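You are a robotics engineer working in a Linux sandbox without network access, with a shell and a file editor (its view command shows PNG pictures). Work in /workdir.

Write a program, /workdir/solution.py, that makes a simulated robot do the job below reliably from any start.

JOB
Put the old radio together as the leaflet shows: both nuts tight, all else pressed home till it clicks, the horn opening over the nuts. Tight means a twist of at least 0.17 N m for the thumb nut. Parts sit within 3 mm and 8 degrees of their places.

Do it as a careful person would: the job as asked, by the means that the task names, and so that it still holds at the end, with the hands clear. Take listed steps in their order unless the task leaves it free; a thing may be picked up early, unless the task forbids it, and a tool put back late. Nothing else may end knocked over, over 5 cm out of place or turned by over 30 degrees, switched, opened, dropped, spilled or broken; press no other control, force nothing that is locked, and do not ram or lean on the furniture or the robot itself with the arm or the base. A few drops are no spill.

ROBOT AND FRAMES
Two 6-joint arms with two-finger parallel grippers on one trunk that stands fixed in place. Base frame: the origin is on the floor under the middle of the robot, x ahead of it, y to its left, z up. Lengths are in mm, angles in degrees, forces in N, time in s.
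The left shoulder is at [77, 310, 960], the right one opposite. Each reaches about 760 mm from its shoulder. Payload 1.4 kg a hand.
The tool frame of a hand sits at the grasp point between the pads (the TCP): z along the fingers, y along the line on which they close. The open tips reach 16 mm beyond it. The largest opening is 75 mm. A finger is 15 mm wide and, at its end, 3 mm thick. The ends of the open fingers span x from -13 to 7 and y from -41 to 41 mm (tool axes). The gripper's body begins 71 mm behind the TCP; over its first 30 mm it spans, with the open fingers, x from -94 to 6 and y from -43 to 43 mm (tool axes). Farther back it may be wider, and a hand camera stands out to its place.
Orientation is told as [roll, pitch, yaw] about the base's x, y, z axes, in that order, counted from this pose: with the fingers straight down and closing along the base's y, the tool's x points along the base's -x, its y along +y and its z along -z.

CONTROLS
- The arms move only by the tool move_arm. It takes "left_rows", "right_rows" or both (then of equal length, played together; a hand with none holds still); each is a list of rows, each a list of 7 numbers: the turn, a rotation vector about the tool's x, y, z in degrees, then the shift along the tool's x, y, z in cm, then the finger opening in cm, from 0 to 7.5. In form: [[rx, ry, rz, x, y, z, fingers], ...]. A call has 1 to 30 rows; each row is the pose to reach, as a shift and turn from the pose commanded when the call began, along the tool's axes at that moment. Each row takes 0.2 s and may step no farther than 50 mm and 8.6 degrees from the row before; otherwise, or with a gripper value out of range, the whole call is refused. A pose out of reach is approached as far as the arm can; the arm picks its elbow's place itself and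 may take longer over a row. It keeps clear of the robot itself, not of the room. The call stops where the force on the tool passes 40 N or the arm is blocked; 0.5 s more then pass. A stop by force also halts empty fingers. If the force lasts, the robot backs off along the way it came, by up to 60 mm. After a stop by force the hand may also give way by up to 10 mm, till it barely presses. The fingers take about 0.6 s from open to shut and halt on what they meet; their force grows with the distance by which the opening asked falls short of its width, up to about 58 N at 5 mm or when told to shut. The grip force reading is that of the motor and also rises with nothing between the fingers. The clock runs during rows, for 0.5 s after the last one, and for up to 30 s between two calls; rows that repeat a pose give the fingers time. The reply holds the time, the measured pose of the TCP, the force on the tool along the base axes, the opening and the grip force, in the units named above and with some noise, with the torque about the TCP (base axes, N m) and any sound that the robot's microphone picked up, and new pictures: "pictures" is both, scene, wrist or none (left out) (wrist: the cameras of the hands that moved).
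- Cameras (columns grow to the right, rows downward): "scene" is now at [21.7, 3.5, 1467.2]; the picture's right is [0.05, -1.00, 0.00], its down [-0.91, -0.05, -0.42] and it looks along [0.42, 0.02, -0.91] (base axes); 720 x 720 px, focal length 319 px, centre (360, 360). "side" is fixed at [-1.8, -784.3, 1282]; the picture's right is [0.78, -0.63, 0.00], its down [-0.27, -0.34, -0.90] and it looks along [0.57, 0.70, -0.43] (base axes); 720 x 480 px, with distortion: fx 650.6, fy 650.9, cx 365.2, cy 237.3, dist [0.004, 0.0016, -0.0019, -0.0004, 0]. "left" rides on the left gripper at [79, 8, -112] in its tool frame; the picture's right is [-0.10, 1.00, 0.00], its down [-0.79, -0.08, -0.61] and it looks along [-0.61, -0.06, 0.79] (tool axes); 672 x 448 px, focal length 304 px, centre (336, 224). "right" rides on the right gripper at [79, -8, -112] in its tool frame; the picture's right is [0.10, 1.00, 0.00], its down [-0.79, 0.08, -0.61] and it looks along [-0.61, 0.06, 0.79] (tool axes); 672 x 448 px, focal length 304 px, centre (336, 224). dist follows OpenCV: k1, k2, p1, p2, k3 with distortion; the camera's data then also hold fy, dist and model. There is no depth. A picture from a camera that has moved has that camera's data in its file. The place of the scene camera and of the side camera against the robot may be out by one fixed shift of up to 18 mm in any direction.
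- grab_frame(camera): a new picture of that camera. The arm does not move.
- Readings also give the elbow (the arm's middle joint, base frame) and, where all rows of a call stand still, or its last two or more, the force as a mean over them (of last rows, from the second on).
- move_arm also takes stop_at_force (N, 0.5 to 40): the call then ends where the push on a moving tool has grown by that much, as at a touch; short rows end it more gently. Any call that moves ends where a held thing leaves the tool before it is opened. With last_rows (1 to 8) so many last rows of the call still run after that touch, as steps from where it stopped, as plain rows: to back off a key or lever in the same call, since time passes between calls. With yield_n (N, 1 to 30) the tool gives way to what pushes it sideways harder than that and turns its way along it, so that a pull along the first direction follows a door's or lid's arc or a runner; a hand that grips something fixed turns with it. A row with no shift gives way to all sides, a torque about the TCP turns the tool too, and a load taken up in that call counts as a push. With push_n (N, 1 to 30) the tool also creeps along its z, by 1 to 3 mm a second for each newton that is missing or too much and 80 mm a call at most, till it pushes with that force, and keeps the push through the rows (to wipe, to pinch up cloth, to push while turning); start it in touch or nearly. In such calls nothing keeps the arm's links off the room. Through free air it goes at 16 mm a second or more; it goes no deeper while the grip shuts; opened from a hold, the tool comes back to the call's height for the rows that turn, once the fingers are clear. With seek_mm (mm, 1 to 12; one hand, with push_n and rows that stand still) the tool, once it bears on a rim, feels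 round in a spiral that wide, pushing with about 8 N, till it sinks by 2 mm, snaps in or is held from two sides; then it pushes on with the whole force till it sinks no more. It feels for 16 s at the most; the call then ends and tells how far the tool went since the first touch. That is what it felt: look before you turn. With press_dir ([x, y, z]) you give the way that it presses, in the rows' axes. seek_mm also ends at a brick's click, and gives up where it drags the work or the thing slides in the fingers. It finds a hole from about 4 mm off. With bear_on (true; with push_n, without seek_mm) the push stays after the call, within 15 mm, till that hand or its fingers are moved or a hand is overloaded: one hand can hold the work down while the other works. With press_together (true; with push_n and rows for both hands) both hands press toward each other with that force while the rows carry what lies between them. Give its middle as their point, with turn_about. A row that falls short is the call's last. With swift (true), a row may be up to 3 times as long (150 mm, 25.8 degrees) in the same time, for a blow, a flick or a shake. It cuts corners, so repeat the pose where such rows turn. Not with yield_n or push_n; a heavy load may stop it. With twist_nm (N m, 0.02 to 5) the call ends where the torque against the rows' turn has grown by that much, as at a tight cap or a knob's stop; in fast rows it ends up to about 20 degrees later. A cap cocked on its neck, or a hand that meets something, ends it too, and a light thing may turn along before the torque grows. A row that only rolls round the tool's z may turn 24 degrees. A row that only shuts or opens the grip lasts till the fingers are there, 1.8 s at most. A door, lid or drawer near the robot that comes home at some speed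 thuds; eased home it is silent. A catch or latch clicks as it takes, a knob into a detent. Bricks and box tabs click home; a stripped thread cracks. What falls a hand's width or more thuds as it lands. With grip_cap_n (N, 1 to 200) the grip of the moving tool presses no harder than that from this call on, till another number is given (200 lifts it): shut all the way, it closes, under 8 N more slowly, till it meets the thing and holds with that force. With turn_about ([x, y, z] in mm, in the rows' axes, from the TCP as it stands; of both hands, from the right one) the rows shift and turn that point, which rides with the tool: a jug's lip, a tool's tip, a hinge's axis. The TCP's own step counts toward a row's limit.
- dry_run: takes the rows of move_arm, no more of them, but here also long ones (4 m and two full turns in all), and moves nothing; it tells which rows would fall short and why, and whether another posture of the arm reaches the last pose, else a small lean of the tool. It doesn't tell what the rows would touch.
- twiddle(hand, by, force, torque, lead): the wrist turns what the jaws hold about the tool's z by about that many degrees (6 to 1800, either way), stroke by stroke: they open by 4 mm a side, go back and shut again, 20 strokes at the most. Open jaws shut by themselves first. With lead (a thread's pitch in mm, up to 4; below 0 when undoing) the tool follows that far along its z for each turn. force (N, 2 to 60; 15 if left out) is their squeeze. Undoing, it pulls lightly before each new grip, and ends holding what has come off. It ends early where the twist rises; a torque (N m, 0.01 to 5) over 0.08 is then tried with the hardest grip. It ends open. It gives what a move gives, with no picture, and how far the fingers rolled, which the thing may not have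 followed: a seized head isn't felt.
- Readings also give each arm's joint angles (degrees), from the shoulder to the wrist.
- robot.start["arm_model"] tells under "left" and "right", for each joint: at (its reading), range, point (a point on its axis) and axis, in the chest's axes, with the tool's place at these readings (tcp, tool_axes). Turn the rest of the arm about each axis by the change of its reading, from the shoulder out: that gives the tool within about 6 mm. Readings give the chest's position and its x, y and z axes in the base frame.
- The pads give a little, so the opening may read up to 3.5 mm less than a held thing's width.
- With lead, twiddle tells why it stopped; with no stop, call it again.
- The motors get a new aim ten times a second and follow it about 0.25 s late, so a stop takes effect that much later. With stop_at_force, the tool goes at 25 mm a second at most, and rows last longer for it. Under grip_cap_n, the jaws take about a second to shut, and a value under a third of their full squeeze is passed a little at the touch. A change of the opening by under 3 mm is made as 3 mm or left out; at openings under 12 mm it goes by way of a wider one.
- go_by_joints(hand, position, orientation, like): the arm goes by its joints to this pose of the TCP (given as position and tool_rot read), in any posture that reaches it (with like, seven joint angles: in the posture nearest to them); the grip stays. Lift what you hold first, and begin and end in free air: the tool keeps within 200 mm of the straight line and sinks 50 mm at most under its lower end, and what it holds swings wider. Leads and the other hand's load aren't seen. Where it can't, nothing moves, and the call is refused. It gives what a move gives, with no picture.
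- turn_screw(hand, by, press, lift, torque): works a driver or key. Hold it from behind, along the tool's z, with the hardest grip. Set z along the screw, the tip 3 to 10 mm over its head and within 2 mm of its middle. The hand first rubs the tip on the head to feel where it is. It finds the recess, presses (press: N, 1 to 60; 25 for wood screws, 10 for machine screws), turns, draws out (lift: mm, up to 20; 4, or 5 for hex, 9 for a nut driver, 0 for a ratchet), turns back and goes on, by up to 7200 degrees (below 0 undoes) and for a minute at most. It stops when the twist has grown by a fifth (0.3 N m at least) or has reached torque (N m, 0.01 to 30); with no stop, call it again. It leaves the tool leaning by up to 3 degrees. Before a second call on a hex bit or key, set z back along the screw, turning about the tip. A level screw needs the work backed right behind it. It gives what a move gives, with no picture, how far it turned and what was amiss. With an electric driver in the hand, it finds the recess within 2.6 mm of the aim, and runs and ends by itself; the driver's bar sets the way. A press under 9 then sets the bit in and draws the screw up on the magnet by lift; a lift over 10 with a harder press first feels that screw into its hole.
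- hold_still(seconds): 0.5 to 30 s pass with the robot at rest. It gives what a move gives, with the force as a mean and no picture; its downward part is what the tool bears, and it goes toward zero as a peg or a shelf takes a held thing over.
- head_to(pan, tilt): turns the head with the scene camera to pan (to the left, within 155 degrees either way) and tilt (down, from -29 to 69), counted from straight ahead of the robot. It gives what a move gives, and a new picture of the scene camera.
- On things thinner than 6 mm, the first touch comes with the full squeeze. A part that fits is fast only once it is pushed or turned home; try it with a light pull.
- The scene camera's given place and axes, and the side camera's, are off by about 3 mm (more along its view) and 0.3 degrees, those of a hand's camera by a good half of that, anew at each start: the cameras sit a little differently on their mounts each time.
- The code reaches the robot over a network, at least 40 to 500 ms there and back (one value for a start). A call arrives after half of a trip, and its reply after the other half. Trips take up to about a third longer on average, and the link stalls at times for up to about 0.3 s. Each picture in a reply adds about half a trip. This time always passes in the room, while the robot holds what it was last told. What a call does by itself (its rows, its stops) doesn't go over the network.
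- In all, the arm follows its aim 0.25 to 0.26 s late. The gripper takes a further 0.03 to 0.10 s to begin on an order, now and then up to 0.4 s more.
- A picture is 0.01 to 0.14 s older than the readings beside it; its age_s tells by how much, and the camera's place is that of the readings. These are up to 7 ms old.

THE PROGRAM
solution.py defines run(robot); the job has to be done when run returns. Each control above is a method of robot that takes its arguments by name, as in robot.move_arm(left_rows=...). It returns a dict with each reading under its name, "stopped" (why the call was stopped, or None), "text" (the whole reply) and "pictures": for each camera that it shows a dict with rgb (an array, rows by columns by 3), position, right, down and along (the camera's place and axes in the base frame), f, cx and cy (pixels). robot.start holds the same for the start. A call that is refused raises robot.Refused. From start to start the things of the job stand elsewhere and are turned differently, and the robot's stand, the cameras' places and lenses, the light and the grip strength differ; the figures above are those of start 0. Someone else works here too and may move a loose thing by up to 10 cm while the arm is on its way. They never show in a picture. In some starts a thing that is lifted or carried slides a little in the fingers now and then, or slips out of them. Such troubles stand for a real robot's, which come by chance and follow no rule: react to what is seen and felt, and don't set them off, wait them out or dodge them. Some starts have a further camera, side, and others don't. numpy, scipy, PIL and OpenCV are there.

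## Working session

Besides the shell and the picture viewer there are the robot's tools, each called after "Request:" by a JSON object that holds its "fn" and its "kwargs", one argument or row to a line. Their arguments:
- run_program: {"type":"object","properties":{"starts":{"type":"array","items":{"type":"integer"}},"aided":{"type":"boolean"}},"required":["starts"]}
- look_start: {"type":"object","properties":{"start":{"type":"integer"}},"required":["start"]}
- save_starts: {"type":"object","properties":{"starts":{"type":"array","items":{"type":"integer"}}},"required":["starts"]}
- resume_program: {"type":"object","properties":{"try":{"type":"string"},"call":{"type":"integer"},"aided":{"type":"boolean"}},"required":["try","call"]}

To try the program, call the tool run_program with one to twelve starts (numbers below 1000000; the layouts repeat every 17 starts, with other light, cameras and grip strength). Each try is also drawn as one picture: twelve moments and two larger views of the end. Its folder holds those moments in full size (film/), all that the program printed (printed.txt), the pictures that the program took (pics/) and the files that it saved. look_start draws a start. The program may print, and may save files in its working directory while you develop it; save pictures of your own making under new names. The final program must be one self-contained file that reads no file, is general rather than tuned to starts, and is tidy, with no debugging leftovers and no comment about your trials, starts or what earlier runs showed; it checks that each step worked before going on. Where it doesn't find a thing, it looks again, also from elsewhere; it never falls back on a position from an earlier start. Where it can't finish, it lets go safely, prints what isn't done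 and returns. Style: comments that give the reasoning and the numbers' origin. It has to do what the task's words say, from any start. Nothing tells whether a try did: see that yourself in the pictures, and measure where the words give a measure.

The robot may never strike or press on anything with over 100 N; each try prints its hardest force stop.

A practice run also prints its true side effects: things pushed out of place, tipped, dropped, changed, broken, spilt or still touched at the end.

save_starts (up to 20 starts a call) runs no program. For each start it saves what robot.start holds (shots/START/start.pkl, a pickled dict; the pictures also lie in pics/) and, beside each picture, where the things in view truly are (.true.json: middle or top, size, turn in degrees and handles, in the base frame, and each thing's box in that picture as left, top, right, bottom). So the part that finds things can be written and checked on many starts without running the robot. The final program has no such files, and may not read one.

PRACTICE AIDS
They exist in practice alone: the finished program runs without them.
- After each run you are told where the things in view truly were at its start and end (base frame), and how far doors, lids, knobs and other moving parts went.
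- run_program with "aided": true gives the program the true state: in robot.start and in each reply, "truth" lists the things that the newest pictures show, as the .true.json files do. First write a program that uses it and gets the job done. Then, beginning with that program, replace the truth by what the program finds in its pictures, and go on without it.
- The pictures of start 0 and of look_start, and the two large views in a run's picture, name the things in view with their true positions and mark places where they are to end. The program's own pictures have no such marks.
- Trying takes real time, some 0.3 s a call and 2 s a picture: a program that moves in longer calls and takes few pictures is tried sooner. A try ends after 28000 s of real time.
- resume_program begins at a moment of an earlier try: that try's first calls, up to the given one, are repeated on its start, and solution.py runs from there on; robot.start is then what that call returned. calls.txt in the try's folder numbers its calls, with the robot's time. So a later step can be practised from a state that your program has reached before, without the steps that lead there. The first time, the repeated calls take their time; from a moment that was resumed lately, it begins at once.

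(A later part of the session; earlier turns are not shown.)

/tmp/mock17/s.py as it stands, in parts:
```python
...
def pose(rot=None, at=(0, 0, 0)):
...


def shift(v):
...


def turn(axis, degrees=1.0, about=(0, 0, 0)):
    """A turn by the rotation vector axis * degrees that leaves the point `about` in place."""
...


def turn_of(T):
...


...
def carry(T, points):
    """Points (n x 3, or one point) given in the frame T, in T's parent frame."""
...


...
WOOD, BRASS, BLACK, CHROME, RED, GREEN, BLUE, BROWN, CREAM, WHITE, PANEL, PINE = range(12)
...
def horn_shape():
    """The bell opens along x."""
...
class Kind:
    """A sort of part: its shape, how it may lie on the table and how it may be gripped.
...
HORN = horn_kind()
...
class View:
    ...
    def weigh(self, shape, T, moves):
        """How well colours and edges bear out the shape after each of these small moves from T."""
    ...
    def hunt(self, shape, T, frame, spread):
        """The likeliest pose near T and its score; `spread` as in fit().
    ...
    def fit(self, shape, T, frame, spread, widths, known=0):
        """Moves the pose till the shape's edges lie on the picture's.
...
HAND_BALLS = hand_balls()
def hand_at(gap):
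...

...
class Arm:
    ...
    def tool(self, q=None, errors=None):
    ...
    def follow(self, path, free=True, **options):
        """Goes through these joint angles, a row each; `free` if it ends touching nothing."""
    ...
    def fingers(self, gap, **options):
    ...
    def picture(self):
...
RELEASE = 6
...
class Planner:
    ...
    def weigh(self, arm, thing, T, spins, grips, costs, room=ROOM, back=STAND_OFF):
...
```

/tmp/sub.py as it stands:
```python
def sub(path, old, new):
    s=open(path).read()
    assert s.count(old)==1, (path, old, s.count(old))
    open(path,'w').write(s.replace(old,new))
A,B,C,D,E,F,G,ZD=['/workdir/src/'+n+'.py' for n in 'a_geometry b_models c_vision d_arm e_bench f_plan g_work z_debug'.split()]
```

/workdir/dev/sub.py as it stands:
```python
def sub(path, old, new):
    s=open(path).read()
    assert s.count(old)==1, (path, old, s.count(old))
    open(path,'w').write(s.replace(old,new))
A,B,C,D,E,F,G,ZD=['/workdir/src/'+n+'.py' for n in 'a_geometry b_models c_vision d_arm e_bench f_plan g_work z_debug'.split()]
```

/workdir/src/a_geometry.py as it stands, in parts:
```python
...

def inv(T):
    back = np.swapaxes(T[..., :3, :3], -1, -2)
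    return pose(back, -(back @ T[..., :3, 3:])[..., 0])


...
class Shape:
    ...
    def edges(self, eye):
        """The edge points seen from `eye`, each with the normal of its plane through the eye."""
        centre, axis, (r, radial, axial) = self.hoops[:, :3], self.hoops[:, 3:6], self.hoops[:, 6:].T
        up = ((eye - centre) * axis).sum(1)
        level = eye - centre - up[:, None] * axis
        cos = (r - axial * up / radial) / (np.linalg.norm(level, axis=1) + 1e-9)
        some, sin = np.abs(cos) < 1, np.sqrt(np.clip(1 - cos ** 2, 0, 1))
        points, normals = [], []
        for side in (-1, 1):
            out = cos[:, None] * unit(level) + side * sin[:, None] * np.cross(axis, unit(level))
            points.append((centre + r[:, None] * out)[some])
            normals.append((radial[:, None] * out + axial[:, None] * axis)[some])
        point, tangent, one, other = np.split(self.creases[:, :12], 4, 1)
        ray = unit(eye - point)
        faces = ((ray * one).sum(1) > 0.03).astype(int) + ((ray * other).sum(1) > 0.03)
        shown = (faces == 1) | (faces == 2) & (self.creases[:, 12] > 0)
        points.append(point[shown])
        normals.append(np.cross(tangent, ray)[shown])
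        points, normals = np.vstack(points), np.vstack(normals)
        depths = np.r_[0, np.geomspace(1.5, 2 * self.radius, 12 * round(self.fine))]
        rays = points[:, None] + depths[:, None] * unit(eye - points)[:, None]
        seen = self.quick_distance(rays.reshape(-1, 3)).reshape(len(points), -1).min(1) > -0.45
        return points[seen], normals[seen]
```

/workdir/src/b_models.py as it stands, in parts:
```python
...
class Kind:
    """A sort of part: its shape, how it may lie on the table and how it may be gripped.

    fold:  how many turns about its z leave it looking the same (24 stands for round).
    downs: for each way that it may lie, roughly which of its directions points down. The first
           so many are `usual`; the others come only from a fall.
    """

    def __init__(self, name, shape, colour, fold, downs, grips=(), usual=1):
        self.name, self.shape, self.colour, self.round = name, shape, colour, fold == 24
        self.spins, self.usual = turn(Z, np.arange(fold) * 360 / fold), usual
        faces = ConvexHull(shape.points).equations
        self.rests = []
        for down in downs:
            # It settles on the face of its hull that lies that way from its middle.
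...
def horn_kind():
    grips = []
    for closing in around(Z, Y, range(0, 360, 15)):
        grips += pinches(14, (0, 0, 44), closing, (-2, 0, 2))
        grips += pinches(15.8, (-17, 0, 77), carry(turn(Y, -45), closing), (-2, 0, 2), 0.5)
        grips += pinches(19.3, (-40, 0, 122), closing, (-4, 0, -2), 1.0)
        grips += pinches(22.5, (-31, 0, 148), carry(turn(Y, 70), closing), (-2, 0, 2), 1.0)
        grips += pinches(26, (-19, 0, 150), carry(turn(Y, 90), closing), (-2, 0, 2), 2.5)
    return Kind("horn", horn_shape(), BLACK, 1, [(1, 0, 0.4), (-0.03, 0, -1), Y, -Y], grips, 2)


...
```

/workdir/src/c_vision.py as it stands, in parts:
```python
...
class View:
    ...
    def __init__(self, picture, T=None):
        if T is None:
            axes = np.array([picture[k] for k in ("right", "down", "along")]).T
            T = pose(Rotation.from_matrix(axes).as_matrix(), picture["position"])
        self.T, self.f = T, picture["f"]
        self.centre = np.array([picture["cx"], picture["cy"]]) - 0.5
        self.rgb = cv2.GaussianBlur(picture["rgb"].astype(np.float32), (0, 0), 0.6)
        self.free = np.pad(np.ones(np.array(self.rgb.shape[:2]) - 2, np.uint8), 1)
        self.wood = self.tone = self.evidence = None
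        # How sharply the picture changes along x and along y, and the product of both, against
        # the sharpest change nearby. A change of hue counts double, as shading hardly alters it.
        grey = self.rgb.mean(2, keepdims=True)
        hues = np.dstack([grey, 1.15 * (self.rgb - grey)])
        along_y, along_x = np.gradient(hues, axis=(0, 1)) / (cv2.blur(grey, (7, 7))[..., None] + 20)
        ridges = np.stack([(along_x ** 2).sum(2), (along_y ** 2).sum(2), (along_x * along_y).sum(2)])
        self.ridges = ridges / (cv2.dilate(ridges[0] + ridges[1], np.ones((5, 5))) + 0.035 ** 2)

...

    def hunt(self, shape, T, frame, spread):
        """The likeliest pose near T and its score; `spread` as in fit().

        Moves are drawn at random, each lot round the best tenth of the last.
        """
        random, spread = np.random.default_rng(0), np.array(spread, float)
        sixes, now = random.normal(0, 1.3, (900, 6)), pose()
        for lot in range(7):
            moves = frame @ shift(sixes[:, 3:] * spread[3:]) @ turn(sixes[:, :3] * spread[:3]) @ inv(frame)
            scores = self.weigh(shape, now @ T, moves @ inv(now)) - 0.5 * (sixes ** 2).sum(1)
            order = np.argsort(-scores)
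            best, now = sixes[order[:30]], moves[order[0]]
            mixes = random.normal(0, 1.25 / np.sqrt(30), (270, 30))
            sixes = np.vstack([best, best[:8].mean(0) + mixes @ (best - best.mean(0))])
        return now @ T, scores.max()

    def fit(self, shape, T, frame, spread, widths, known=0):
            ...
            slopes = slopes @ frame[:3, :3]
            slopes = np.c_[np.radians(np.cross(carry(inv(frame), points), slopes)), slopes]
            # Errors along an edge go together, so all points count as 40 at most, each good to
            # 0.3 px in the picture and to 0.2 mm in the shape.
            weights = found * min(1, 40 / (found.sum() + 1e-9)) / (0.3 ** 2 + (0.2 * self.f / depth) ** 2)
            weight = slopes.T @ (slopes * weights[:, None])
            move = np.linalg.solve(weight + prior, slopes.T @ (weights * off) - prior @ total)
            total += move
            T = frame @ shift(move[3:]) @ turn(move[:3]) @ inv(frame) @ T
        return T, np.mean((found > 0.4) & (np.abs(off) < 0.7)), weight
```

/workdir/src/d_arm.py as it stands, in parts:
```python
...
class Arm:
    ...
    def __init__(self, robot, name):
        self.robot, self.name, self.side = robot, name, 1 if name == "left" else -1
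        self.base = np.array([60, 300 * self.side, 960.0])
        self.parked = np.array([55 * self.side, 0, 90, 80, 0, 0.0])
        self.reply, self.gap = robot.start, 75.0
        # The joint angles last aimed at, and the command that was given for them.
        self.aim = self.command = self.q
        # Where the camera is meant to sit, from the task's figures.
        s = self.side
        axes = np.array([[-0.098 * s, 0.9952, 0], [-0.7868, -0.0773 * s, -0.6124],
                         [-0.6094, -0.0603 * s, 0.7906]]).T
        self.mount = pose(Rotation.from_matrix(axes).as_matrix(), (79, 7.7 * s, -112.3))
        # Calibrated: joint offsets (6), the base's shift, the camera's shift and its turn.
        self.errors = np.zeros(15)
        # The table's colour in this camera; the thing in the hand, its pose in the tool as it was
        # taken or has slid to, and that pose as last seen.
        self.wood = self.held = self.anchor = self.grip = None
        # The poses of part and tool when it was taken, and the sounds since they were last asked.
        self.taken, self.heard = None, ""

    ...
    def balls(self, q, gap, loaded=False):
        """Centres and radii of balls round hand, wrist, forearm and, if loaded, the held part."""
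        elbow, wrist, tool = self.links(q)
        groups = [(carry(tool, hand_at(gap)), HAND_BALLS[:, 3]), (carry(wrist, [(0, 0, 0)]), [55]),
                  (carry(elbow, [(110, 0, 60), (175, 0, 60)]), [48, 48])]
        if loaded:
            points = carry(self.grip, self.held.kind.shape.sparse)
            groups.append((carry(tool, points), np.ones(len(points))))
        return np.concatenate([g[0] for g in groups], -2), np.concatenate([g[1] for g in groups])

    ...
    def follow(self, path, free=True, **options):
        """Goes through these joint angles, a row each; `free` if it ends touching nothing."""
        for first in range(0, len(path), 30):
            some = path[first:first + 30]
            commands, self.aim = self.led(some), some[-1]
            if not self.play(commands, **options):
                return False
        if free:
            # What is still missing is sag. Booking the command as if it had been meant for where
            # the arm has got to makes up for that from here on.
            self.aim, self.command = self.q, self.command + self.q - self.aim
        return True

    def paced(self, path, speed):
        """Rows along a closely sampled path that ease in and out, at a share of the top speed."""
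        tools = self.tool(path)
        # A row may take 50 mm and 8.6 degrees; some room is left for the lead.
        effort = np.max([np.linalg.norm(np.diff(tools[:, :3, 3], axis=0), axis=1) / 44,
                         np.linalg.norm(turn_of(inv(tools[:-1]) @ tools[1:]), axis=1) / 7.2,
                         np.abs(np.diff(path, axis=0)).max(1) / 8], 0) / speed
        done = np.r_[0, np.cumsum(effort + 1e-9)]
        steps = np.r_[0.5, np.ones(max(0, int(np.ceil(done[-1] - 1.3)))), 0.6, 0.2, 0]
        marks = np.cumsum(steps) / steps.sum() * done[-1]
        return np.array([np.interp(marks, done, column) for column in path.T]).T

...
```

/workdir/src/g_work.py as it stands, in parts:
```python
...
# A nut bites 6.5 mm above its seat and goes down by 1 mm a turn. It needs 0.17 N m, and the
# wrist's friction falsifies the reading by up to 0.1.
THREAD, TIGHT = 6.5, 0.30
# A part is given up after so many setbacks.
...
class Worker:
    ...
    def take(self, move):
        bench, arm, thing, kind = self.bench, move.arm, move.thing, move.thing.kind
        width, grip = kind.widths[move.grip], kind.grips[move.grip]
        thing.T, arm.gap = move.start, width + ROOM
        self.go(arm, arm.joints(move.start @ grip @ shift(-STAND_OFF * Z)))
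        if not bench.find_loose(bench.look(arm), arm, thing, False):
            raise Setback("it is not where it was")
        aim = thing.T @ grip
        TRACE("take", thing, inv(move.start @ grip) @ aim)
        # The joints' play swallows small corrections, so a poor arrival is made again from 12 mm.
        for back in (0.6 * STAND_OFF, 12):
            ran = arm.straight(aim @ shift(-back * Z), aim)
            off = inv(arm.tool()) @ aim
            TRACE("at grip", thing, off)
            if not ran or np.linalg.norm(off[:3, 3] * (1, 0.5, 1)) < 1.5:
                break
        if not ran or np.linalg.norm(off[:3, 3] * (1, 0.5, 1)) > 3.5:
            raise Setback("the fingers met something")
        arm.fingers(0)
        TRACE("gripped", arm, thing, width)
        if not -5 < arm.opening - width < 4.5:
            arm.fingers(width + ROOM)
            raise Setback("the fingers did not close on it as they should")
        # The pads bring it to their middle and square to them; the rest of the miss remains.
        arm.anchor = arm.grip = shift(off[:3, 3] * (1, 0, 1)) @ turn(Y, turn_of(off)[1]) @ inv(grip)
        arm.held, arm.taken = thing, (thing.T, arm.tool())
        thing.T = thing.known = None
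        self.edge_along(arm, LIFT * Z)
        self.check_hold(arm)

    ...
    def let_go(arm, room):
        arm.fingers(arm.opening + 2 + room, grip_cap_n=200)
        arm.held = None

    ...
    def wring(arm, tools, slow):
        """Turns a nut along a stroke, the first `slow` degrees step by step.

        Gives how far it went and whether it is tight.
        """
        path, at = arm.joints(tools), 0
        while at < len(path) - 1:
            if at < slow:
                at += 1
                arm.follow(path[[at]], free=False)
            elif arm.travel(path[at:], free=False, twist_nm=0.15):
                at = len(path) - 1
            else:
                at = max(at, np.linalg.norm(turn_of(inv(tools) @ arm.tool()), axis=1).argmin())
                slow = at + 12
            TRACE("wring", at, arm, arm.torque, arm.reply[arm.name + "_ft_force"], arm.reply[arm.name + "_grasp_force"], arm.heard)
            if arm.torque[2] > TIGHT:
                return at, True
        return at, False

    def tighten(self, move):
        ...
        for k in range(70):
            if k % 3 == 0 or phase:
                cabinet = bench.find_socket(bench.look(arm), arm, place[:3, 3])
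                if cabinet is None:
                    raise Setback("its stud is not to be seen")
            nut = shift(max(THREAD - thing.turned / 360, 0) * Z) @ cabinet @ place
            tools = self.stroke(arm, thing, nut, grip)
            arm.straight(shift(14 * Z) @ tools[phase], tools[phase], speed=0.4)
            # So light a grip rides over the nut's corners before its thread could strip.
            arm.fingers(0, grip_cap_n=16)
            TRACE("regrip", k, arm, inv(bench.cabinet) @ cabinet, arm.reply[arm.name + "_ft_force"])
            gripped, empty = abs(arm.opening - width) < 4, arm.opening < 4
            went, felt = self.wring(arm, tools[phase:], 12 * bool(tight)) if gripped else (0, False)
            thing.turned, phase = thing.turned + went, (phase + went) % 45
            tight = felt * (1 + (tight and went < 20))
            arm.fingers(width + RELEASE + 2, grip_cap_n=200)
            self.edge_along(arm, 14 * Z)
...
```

View /workdir/v/a.png

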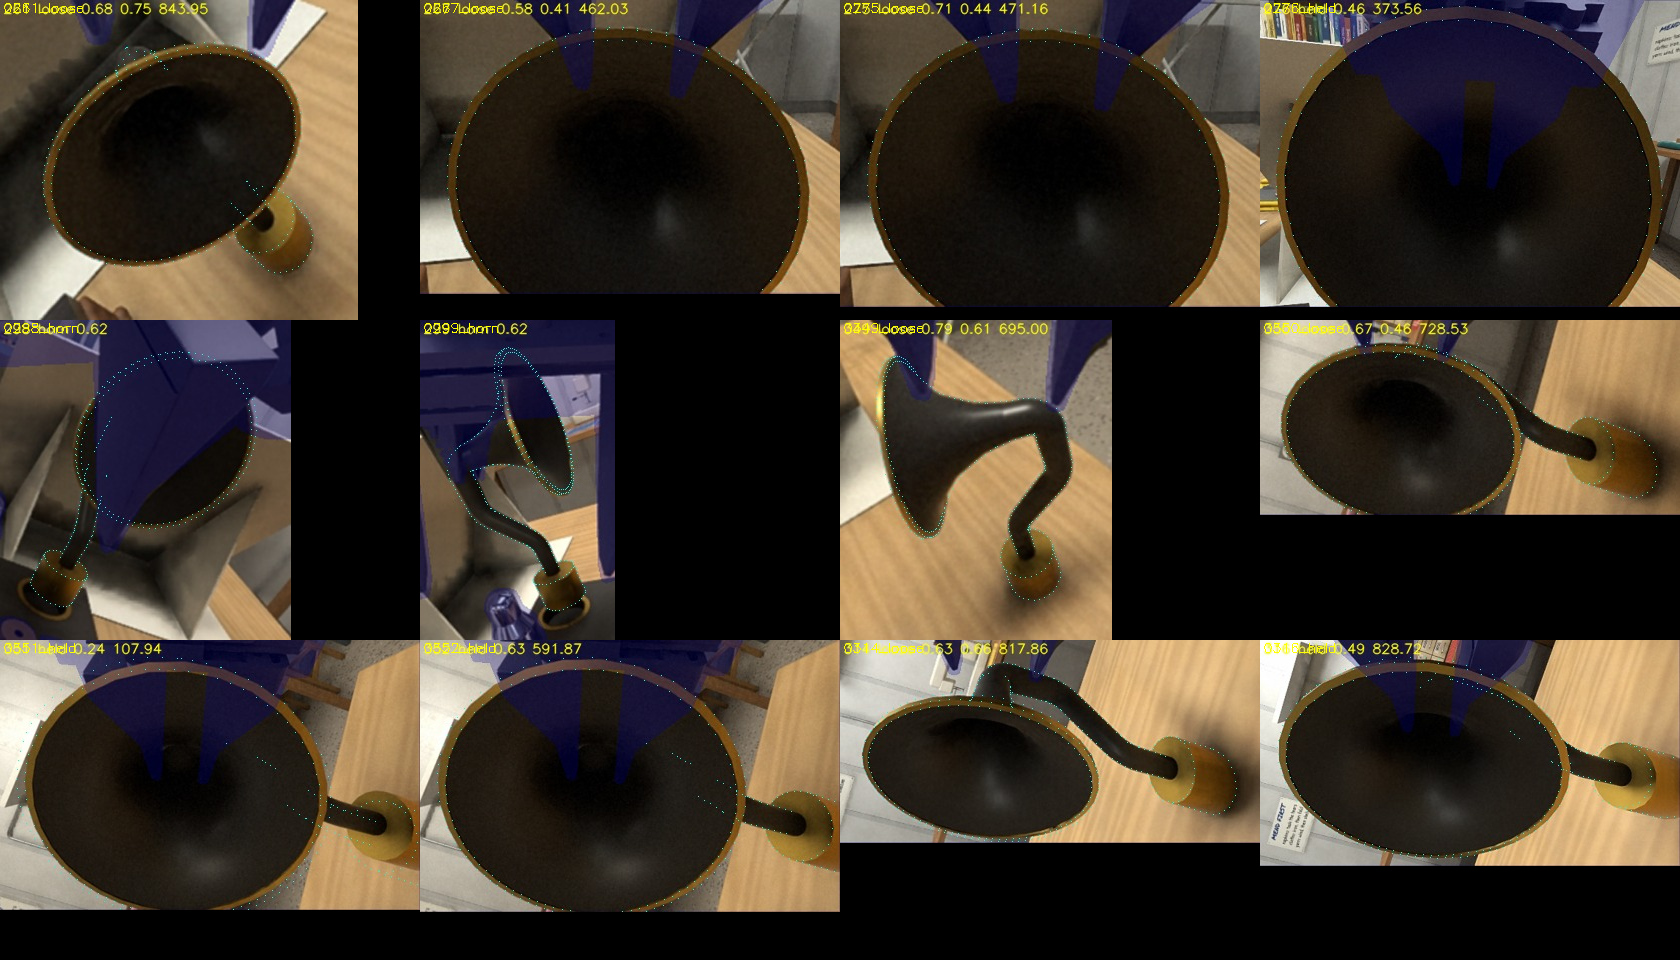

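```bash
cd /workdir; cp -r src src_016; cat > /tmp/e1.py <<'EOF'
exec(open('/workdir/dev/sub.py').read())
# orthonormal
sub(A,'''def inv(T):
''','''def rigid(T):
    """The pose rid of rounding errors, which would grow where it is used on itself."""
    return pose(Rotation.from_matrix(T[:3, :3]).as_matrix(), T[:3, 3])


def inv(T):
''')
sub(A,"depths = np.r_[0, np.geomspace(1.5, 2 * self.radius, 12 * round(self.fine))]",
      "depths = np.r_[0, 1.5 + np.linspace(0, 1, 12 * round(self.fine) ** 2) ** 2 * 1.6 * self.radius]")
sub(C,'''            axes = np.array([picture[k] for k in ("right", "down", "along")]).T
            T = pose(Rotation.from_matrix(axes).as_matrix(), picture["position"])
''','''            axes = np.array([picture[k] for k in ("right", "down", "along")]).T
            T = rigid(pose(axes, picture["position"]))
''')
sub(C,"T = frame @ shift(move[3:]) @ turn(move[:3]) @ inv(frame) @ T","T = rigid(frame @ shift(move[3:]) @ turn(move[:3]) @ inv(frame) @ T)")
sub(C,'''    def hunt(self, shape, T, frame, spread):
        """The likeliest pose near T and its score; `spread` as in fit().
''','''    def hunt(self, shape, T, frame, spread, others=()):
        """The pose near T that this view and any others bear out best, and its score; `spread`
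        as in fit().
''')
sub(C,"            scores = self.weigh(shape, now @ T, moves @ inv(now)) - 0.5 * (sixes ** 2).sum(1)\n",
"""            scores = sum(view.weigh(shape, now @ T, moves @ inv(now)) for view in (self, *others))
            scores -= 0.5 * (sixes ** 2).sum(1)
""")
sub(D,"self.mount = pose(Rotation.from_matrix(axes).as_matrix(), (79, 7.7 * s, -112.3))","self.mount = rigid(pose(axes, (79, 7.7 * s, -112.3)))")
sub(D,'''        groups = [(carry(tool, hand_at(gap)), HAND_BALLS[:, 3]), (carry(wrist, [(0, 0, 0)]), [55]),
''','''        groups = [(carry(tool, hand_at(gap)), HAND_BALLS[:, 3]),
                  (carry(wrist, [(0, 0, 0), (45, 0, -30), (50, 0, -74)]), [55, 38, 38]),
''')
# nut
sub(G,'''# wrist's friction falsifies the reading by up to 0.1.
THREAD, TIGHT = 6.5, 0.30''','''# wrist's friction may add some tenths to the reading.
THREAD, TIGHT = 6.5, 0.45''')
sub(G,'''                at += 1
                arm.follow(path[[at]], free=False)''','''                at = min(at + 3, len(path) - 1)
                arm.follow(path[[at, at]], free=False)''')
sub(G,'''            # So light a grip rides over the nut's corners before its thread could strip.
            arm.fingers(0, grip_cap_n=16)
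''','''            arm.fingers(0)
''')
sub(G,"arm.fingers(width + RELEASE + 2, grip_cap_n=200)","arm.fingers(width + RELEASE + 2)")
sub(G,"arm.fingers(arm.opening + 2 + room, grip_cap_n=200)","arm.fingers(arm.opening + 2 + room)")
sub(G,"12 * bool(tight)","15 * bool(tight)")
sub(G,"slow = at + 12","slow = at + 15")
EOF
python /tmp/e1.py; cat dev/t9.py; ls runs | tail -30; ls shots | head -30
```

```text
import os;os.environ['OMP_NUM_THREADS']='1';os.environ['OPENBLAS_NUM_THREADS']='1'
exec(open('/workdir/dev/lib.py').read());exec(open('/workdir/dev/replay.py').read());from par import pmap
LAST=[]
def TRACE(*a): LAST[:]=a
print({k.name:len(k.grips) for k in PARTS})
B=pickle.load(open('dev/benches.pkl','rb'));TR={d:t for d,p,t in scenes()}
def tilt(T): return angle(T[:3,2],-Z)*(1 if T[2,0]<0 else -1)
ONLY=[int(x) for x in os.environ.get('ONLY','').split()]
def one(d):
    b=Bench();b.cabinet,b.table,b.wall,b.rim,Ts=B[d]
    cab,TT=truth_poses(TR[d]);off=b.cabinet@inv(cab)
    for th,T,T2 in zip(b.things,Ts,TT): th.T=T if th.kind not in (HOLDER,) else off@T2
    arms=[Arm(_R,'left'),Arm(_R,'right')]
    for a in arms: a.errors[8]=b.table-740
    P=Planner(b,arms);s=d[-8:]+' cab %s\n'%b.cabinet[:2,3]
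    for n,(th,seat) in enumerate(zip(b.things,SEATS)):
        if not ONLY or n in ONLY:
          s+='  %-12s'%th.kind.name
          for k in range(5):
            t0=time.time();m=None
            for o in P.hindrances(th): m=m or P.next_move(o,0,th)
            m=m or P.next_move(th,0);dt=time.time()-t0
            if m is None:
                s+=' NONE take %.1f fit %.1f'%(P.on_table(th,th.T).costs.min(),P.at_seat(th,b.cabinet@seat).costs.min());break
            G=m.thing.kind.grips[m.grip]
            s+=' [%s%s w%.0f %+.0f>%+.0f c%.1f(%.1f,%.1f)%s %.0fs]'%('' if m.thing is th else m.thing.kind.name+' ',m.arm.name[0].upper(),m.thing.kind.widths[m.grip],tilt(m.start@G),tilt(m.end@G),*LAST[4:7],' STAND' if not m.final and m.end[2,2]>.9 and m.thing.kind.shape.high[2]>50 else '',dt)
            m.thing.T=m.end
            if m.final: break
          s+='\n'
        th.T=None;th.place=seat
    print(s,end='',flush=True)
pmap(one,[d for d in B if len(sys.argv)==1 or d[-2:] in sys.argv[1:]])
006_start24
006_start25
007_start25
007_start26
007_start28
007_start29
007_start31
007_start33
008_start5
008_start8
009_start5
009_start8
010_start5
010_start8
011_start8
012_start0
012_start3
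012_start5
012_start8
013_start3
014_start0
015_start0
015_start3
015_start5
015_start8
016_start0
016_start3
016_start5
016_start8
017_start3
0
1
10
11
12
13
14
15
16
2
3
4
5
6
7
8
9
```

```bash
cd /workdir; cat > /tmp/e2.py <<'EOF'
exec(open('/workdir/dev/sub.py').read())
sub(D,'''        """Goes through these joint angles, a row each; `free` if it ends touching nothing."""
''','''        """Goes through these joint angles, a row each; `free` if it ends touching nothing."""
        # After a push the command may be more than a row away from where the joints stand.
        rows = int(self.effort(np.array([self.command, path[0]]))[0]) + 1
        path = np.vstack([np.linspace(self.command, path[0], rows + 1)[1:], path[1:]])
''')
sub(D,'''    def paced(self, path, speed):
        """Rows along a closely sampled path that ease in and out, at a share of the top speed."""
        tools = self.tool(path)
        # A row may take 50 mm and 8.6 degrees; some room is left for the lead.
        effort = np.max([np.linalg.norm(np.diff(tools[:, :3, 3], axis=0), axis=1) / 44,
                         np.linalg.norm(turn_of(inv(tools[:-1]) @ tools[1:]), axis=1) / 7.2,
                         np.abs(np.diff(path, axis=0)).max(1) / 8], 0) / speed
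        done = np.r_[0, np.cumsum(effort + 1e-9)]
''','''    def effort(self, path):
        """Each step in rows. One may take 50 mm and 8.6 degrees, less some room for the lead."""
        tools = self.tool(path)
        return np.max([np.linalg.norm(np.diff(tools[:, :3, 3], axis=0), axis=1) / 44,
                       np.linalg.norm(turn_of(inv(tools[:-1]) @ tools[1:]), axis=1) / 7.2,
                       np.abs(np.diff(path, axis=0)).max(1) / 8], 0)

    def paced(self, path, speed):
        """Rows along a closely sampled path that ease in and out, at a share of the top speed."""
        done = np.r_[0, np.cumsum(self.effort(path) / speed + 1e-9)]
''')
sub(B,'''           so many are `usual`; the others come only from a fall.
''','''           so many are `usual` and it may be laid down so; the others come only from a fall.
''')
sub(B,'''    return Kind("horn", horn_shape(), BLACK, 1, [(1, 0, 0.4), (-0.03, 0, -1), Y, -Y], grips, 2)
''','''    downs = [(1, 0, 0.4), (-0.03, 0, -1), (1, 0, -0.5), Y, -Y]
    return Kind("horn", horn_shape(), BLACK, 1, downs, grips, 3)
''')
EOF
python /tmp/e2.py; cat > /tmp/t.py <<'EOF'
exec(open('/workdir/dev/lib.py').read())
for r in HORN.rests: print(r[2],r[:3,3])
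print(HORN.shape.middle)
EOF
python /tmp/t.py; grep -h "socket #" runs/016_start*/log.txt | awk '{print $4}' | sort -n | awk '{a[NR]=$1} END{print NR; for(i=1;i<=40;i++) printf "%s ", a[i]; print ""; print a[int(NR/4)], a[int(NR/2)]}'; for s in 0 3 5 8; do echo == $s; awk '/STEP/{st=$3" "$4" "$5} /look [0-9]/{l=$3} /socket #/{if($4<0.75) print st, "look", l, $0}' runs/016_start$s/log.txt | cut -c1-140; done
```

```text
[-1.   0.   0.  45.3] [-103.     0.    45.3]
[-0.  0.  1. -0.] [ 2.5  0.  -0. ]
[-0.96  0.    0.26 18.85] [-98.73   0.5   18.85]
[ 0.46 -0.89  0.07 19.68] [ 49.08 -90.38  19.68]
[ 0.46  0.89  0.07 19.68] [49.08 90.38 19.68]
[ -2.5   0.  103. ]
355
0.12 0.12 0.13 0.14 0.14 0.16 0.20 0.22 0.22 0.24 0.24 0.26 0.30 0.32 0.33 0.34 0.35 0.37 0.42 0.46 0.47 0.47 0.49 0.53 0.53 0.53 0.55 0.56 0.57 0.57 0.58 0.59 0.61 0.61 0.61 0.61 0.61 0.61 0.62 0.62 
0.77 0.81
== 0
1 thumb nut look 89  300.2    socket #44 0.70 [587.3 -39.4 811.5] z [0.01, 0.0, 1.0]
1 thumb nut look 595 1621.5    socket #57 0.74 [590.8 -41.5 815. ] z [-0.0, -0.0, 1.0]
2 thumb nut look 675 1802.5    socket #71 0.74 [589.4 -44.  812.3] z [0.01, 0.0, 1.0]
5 red valve look 876 2387.0    socket #122 0.47 [589.1 -38.1 813.4] z [0.0, 0.0, 1.0]
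5 red valve look 876 2387.2    socket #123 0.14 [591.8 -45.6 811.6] z [0.0, -0.0, 1.0]
5 red valve look 876 2387.4    socket #124 0.14 [591.8 -45.6 811.6] z [0.0, -0.0, 1.0]
5 red valve look 878 2393.8    socket #126 0.47 [588.9 -37.  812.6] z [0.0, 0.0, 1.0]
5 red valve look 878 2394.0    socket #127 0.22 [590.4 -46.8 811.4] z [0.0, -0.0, 1.0]
5 red valve look 878 2394.3    socket #128 0.22 [589.3 -46.2 811.6] z [0.0, -0.0, 1.0]
5 red valve look 880 2400.2    socket #130 0.49 [588.3 -36.7 811.6] z [0.0, -0.0, 1.0]
5 red valve look 880 2400.4    socket #131 0.12 [592.4 -48.  810.8] z [0.0, -0.0, 1.0]
5 red valve look 880 2400.6    socket #132 0.12 [592.4 -48.  810.8] z [0.0, -0.0, 1.0]
5 red valve look 887 2440.8    socket #134 0.37 [586.4 -40.6 812.9] z [0.01, -0.02, 1.0]
5 red valve look 887 2441.0    socket #135 0.46 [590.  -41.2 810.1] z [0.0, -0.04, 1.0]
5 red valve look 887 2441.2    socket #136 0.20 [573.3 -35.5 812.2] z [0.01, -0.02, 1.0]
5 red valve look 889 2447.3    socket #138 0.33 [587.6 -38.4 813.1] z [0.0, 0.0, 1.0]
5 red valve look 889 2447.5    socket #139 0.16 [589.6 -46.6 812.5] z [0.0, 0.0, 1.0]
5 red valve look 889 2447.7    socket #140 0.13 [588.5 -45.2 812.7] z [0.0, 0.01, 1.0]
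== 3
2 thumb nut look 212  780.7    socket #58 0.35 [529.8 -20.2 810.5] z [0.01, 0.01, 1.0]
== 5
2 thumb nut look 208  758.2    socket #57 0.59 [532.  -91.5 812.3] z [0.0, 0.0, 1.0]
2 thumb nut look 208  758.3    socket #58 0.58 [530.1 -93.7 810.3] z [-0.01, 0.0, 1.0]
2 thumb nut look 208  758.5    socket #59 0.61 [530.5 -93.8 810.2] z [-0.0, -0.0, 1.0]
3 brown knob look 828 2279.8    socket #90 0.69 [531.5 -92.4 811.6] z [0.01, -0.0, 1.0]
3 brown knob look 830 2284.9    socket #93 0.69 [532.  -94.1 811.8] z [0.01, -0.0, 1.0]
3 brown knob look 833 2293.0    socket #94 0.68 [530.9 -93.1 810. ] z [0.01, 0.0, 1.0]
3 brown knob look 836 2301.7    socket #95 0.70 [532.1 -94.  810.9] z [0.01, -0.0, 1.0]
3 brown knob look 846 2326.7    socket #96 0.61 [531.9 -94.4 813. ] z [0.01, 0.0, 1.0]
3 brown knob look 846 2326.9    socket #97 0.61 [531.9 -94.4 813. ] z [0.01, 0.0, 1.0]
3 brown knob look 846 2327.1    socket #98 0.61 [531.9 -94.4 813. ] z [0.01, 0.0, 1.0]
7 gold valve look 979 2634.5    socket #185 0.69 [535.6 -95.2 811.4] z [-0.0, -0.01, 1.0]
8 silver valve look 1034 2748.8    socket #217 0.24 [536.1 -92.6 811.4] z [0.0, -0.01, 1.0]
8 silver valve look 1034 2749.0    socket #218 0.32 [533.5 -98.5 814.4] z [0.04, -0.02, 1.0]
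8 silver valve look 1034 2749.2    socket #219 0.24 [532.8 -98.3 814.1] z [0.03, -0.02, 1.0]
9 green coil look 1054 2795.7    socket #234 0.62 [529.6 -92.7 814.5] z [-0.0, -0.02, 1.0]
9 green coil look 1054 2795.8    socket #235 0.61 [ 529.3 -100.5  813.1] z [0.0, -0.03, 1.0]
9 green coil look 1054 2796.1    socket #236 0.61 [ 529.3 -100.5  813.1] z [0.0, -0.03, 1.0]
9 green coil look 1058 2804.4    socket #240 0.63 [529.6 -92.9 814.6] z [-0.0, -0.02, 1.0]
9 green coil look 1058 2804.6    socket #241 0.53 [ 528.6 -102.5  809.1] z [0.01, -0.01, 1.0]
9 green coil look 1058 2804.9    socket #242 0.56 [ 529.3 -103.6  812.6] z [0.0, -0.04, 1.0]
9 green coil look 1062 2813.0    socket #243 0.62 [530.7 -91.8 813. ] z [0.01, -0.02, 1.0]
9 green coil look 1062 2813.2    socket #244 0.57 [530.3 -98.4 811.4] z [0.0, -0.03, 1.0]
9 green coil look 1062 2813.4    socket #245 0.57 [530.3 -98.4 811.4] z [0.0, -0.03, 1.0]
10 blue coil look 1096 2879.7    socket #257 0.71 [531.3 -94.8 809.1] z [-0.0, 0.0, 1.0]
== 8
1 thumb nut look 477 1292.4    socket #155 0.72 [530.8  14.3 815.9] z [0.01, -0.0, 1.0]
2 thumb nut look 511 1373.8    socket #162 0.34 [535.2   8.6 821.7] z [0.0, 0.01, 1.0]
2 thumb nut look 513 1380.6    socket #165 0.53 [535.    7.3 821.1] z [0.01, 0.0, 1.0]
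2 thumb nut look 515 1387.2    socket #168 0.55 [534.6   7.1 820. ] z [0.01, 0.0, 1.0]
2 thumb nut look 517 1392.9    socket #171 0.53 [534.2   6.4 819.5] z [0.01, 0.0, 1.0]
2 thumb nut look 517 1393.1    socket #172 0.42 [530.2   4.2 815.3] z [-0.03, -0.02, 1.0]
2 thumb nut look 526 1428.1    socket #174 0.69 [532.   10.5 815.6] z [0.01, 0.01, 1.0]
4 cream knob look 596 1630.9    socket #211 0.74 [531.6  10.4 818.9] z [0.01, -0.0, 1.0]
4 cream knob look 599 1641.6    socket #212 0.66 [530.2  11.8 816.7] z [0.01, 0.0, 1.0]
5 red valve look 624 1712.1    socket #222 0.71 [532.3  10.2 817.8] z [-0.0, 0.0, 1.0]
5 red valve look 626 1719.1    socket #225 0.71 [532.4  10.7 818.4] z [0.0, 0.0, 1.0]
5 red valve look 629 1730.8    socket #226 0.71 [532.6  10.5 816.1] z [-0.0, -0.0, 1.0]
5 red valve look 638 1755.7    socket #227 0.69 [533.2  13.6 818.7] z [0.0, 0.0, 1.0]
8 silver valve look 748 2088.1    socket #299 0.70 [533.5  10.8 819.8] z [0.01, 0.0, 1.0]
8 silver valve look 751 2099.9    socket #300 0.72 [533.7  12.4 817.7] z [0.01, 0.0, 1.0]
8 silver valve look 765 2144.1    socket #302 0.74 [533.7  10.8 820.2] z [0.0, 0.0, 1.0]
11 horn  look 913 2562.3    socket #407 0.65 [533.5   9.9 819. ] z [-0.0, 0.0, 1.0]
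11 horn  look 913 2562.5    socket #408 0.26 [550.9  17.4 820.8] z [0.0, -0.0, 1.0]
11 horn  look 913 2562.8    socket #409 0.30 [549.8  19.2 822.4] z [0.0, -0.01, 1.0]
11 horn  look 915 2567.4    socket #414 0.67 [533.1  10.4 819.2] z [0.0, 0.0, 1.0]
11 horn  look 921 2582.8    socket #421 0.72 [533.1  10.6 819.8] z [0.0, 0.01, 1.0]
```

```bash
cd /workdir; python dev/mont.py v/a.png 4 1 0 - runs/016_start0/o/012[26]* runs/016_start0/o/013[48]* runs/016_start5/o/0057* runs/016_start5/o/0096* runs/016_start5/o/0217* runs/016_start5/o/0234* runs/016_start8/o/016[25]* runs/016_start8/o/0171* runs/016_start3/o/0058*
```

```text
(no output)
```

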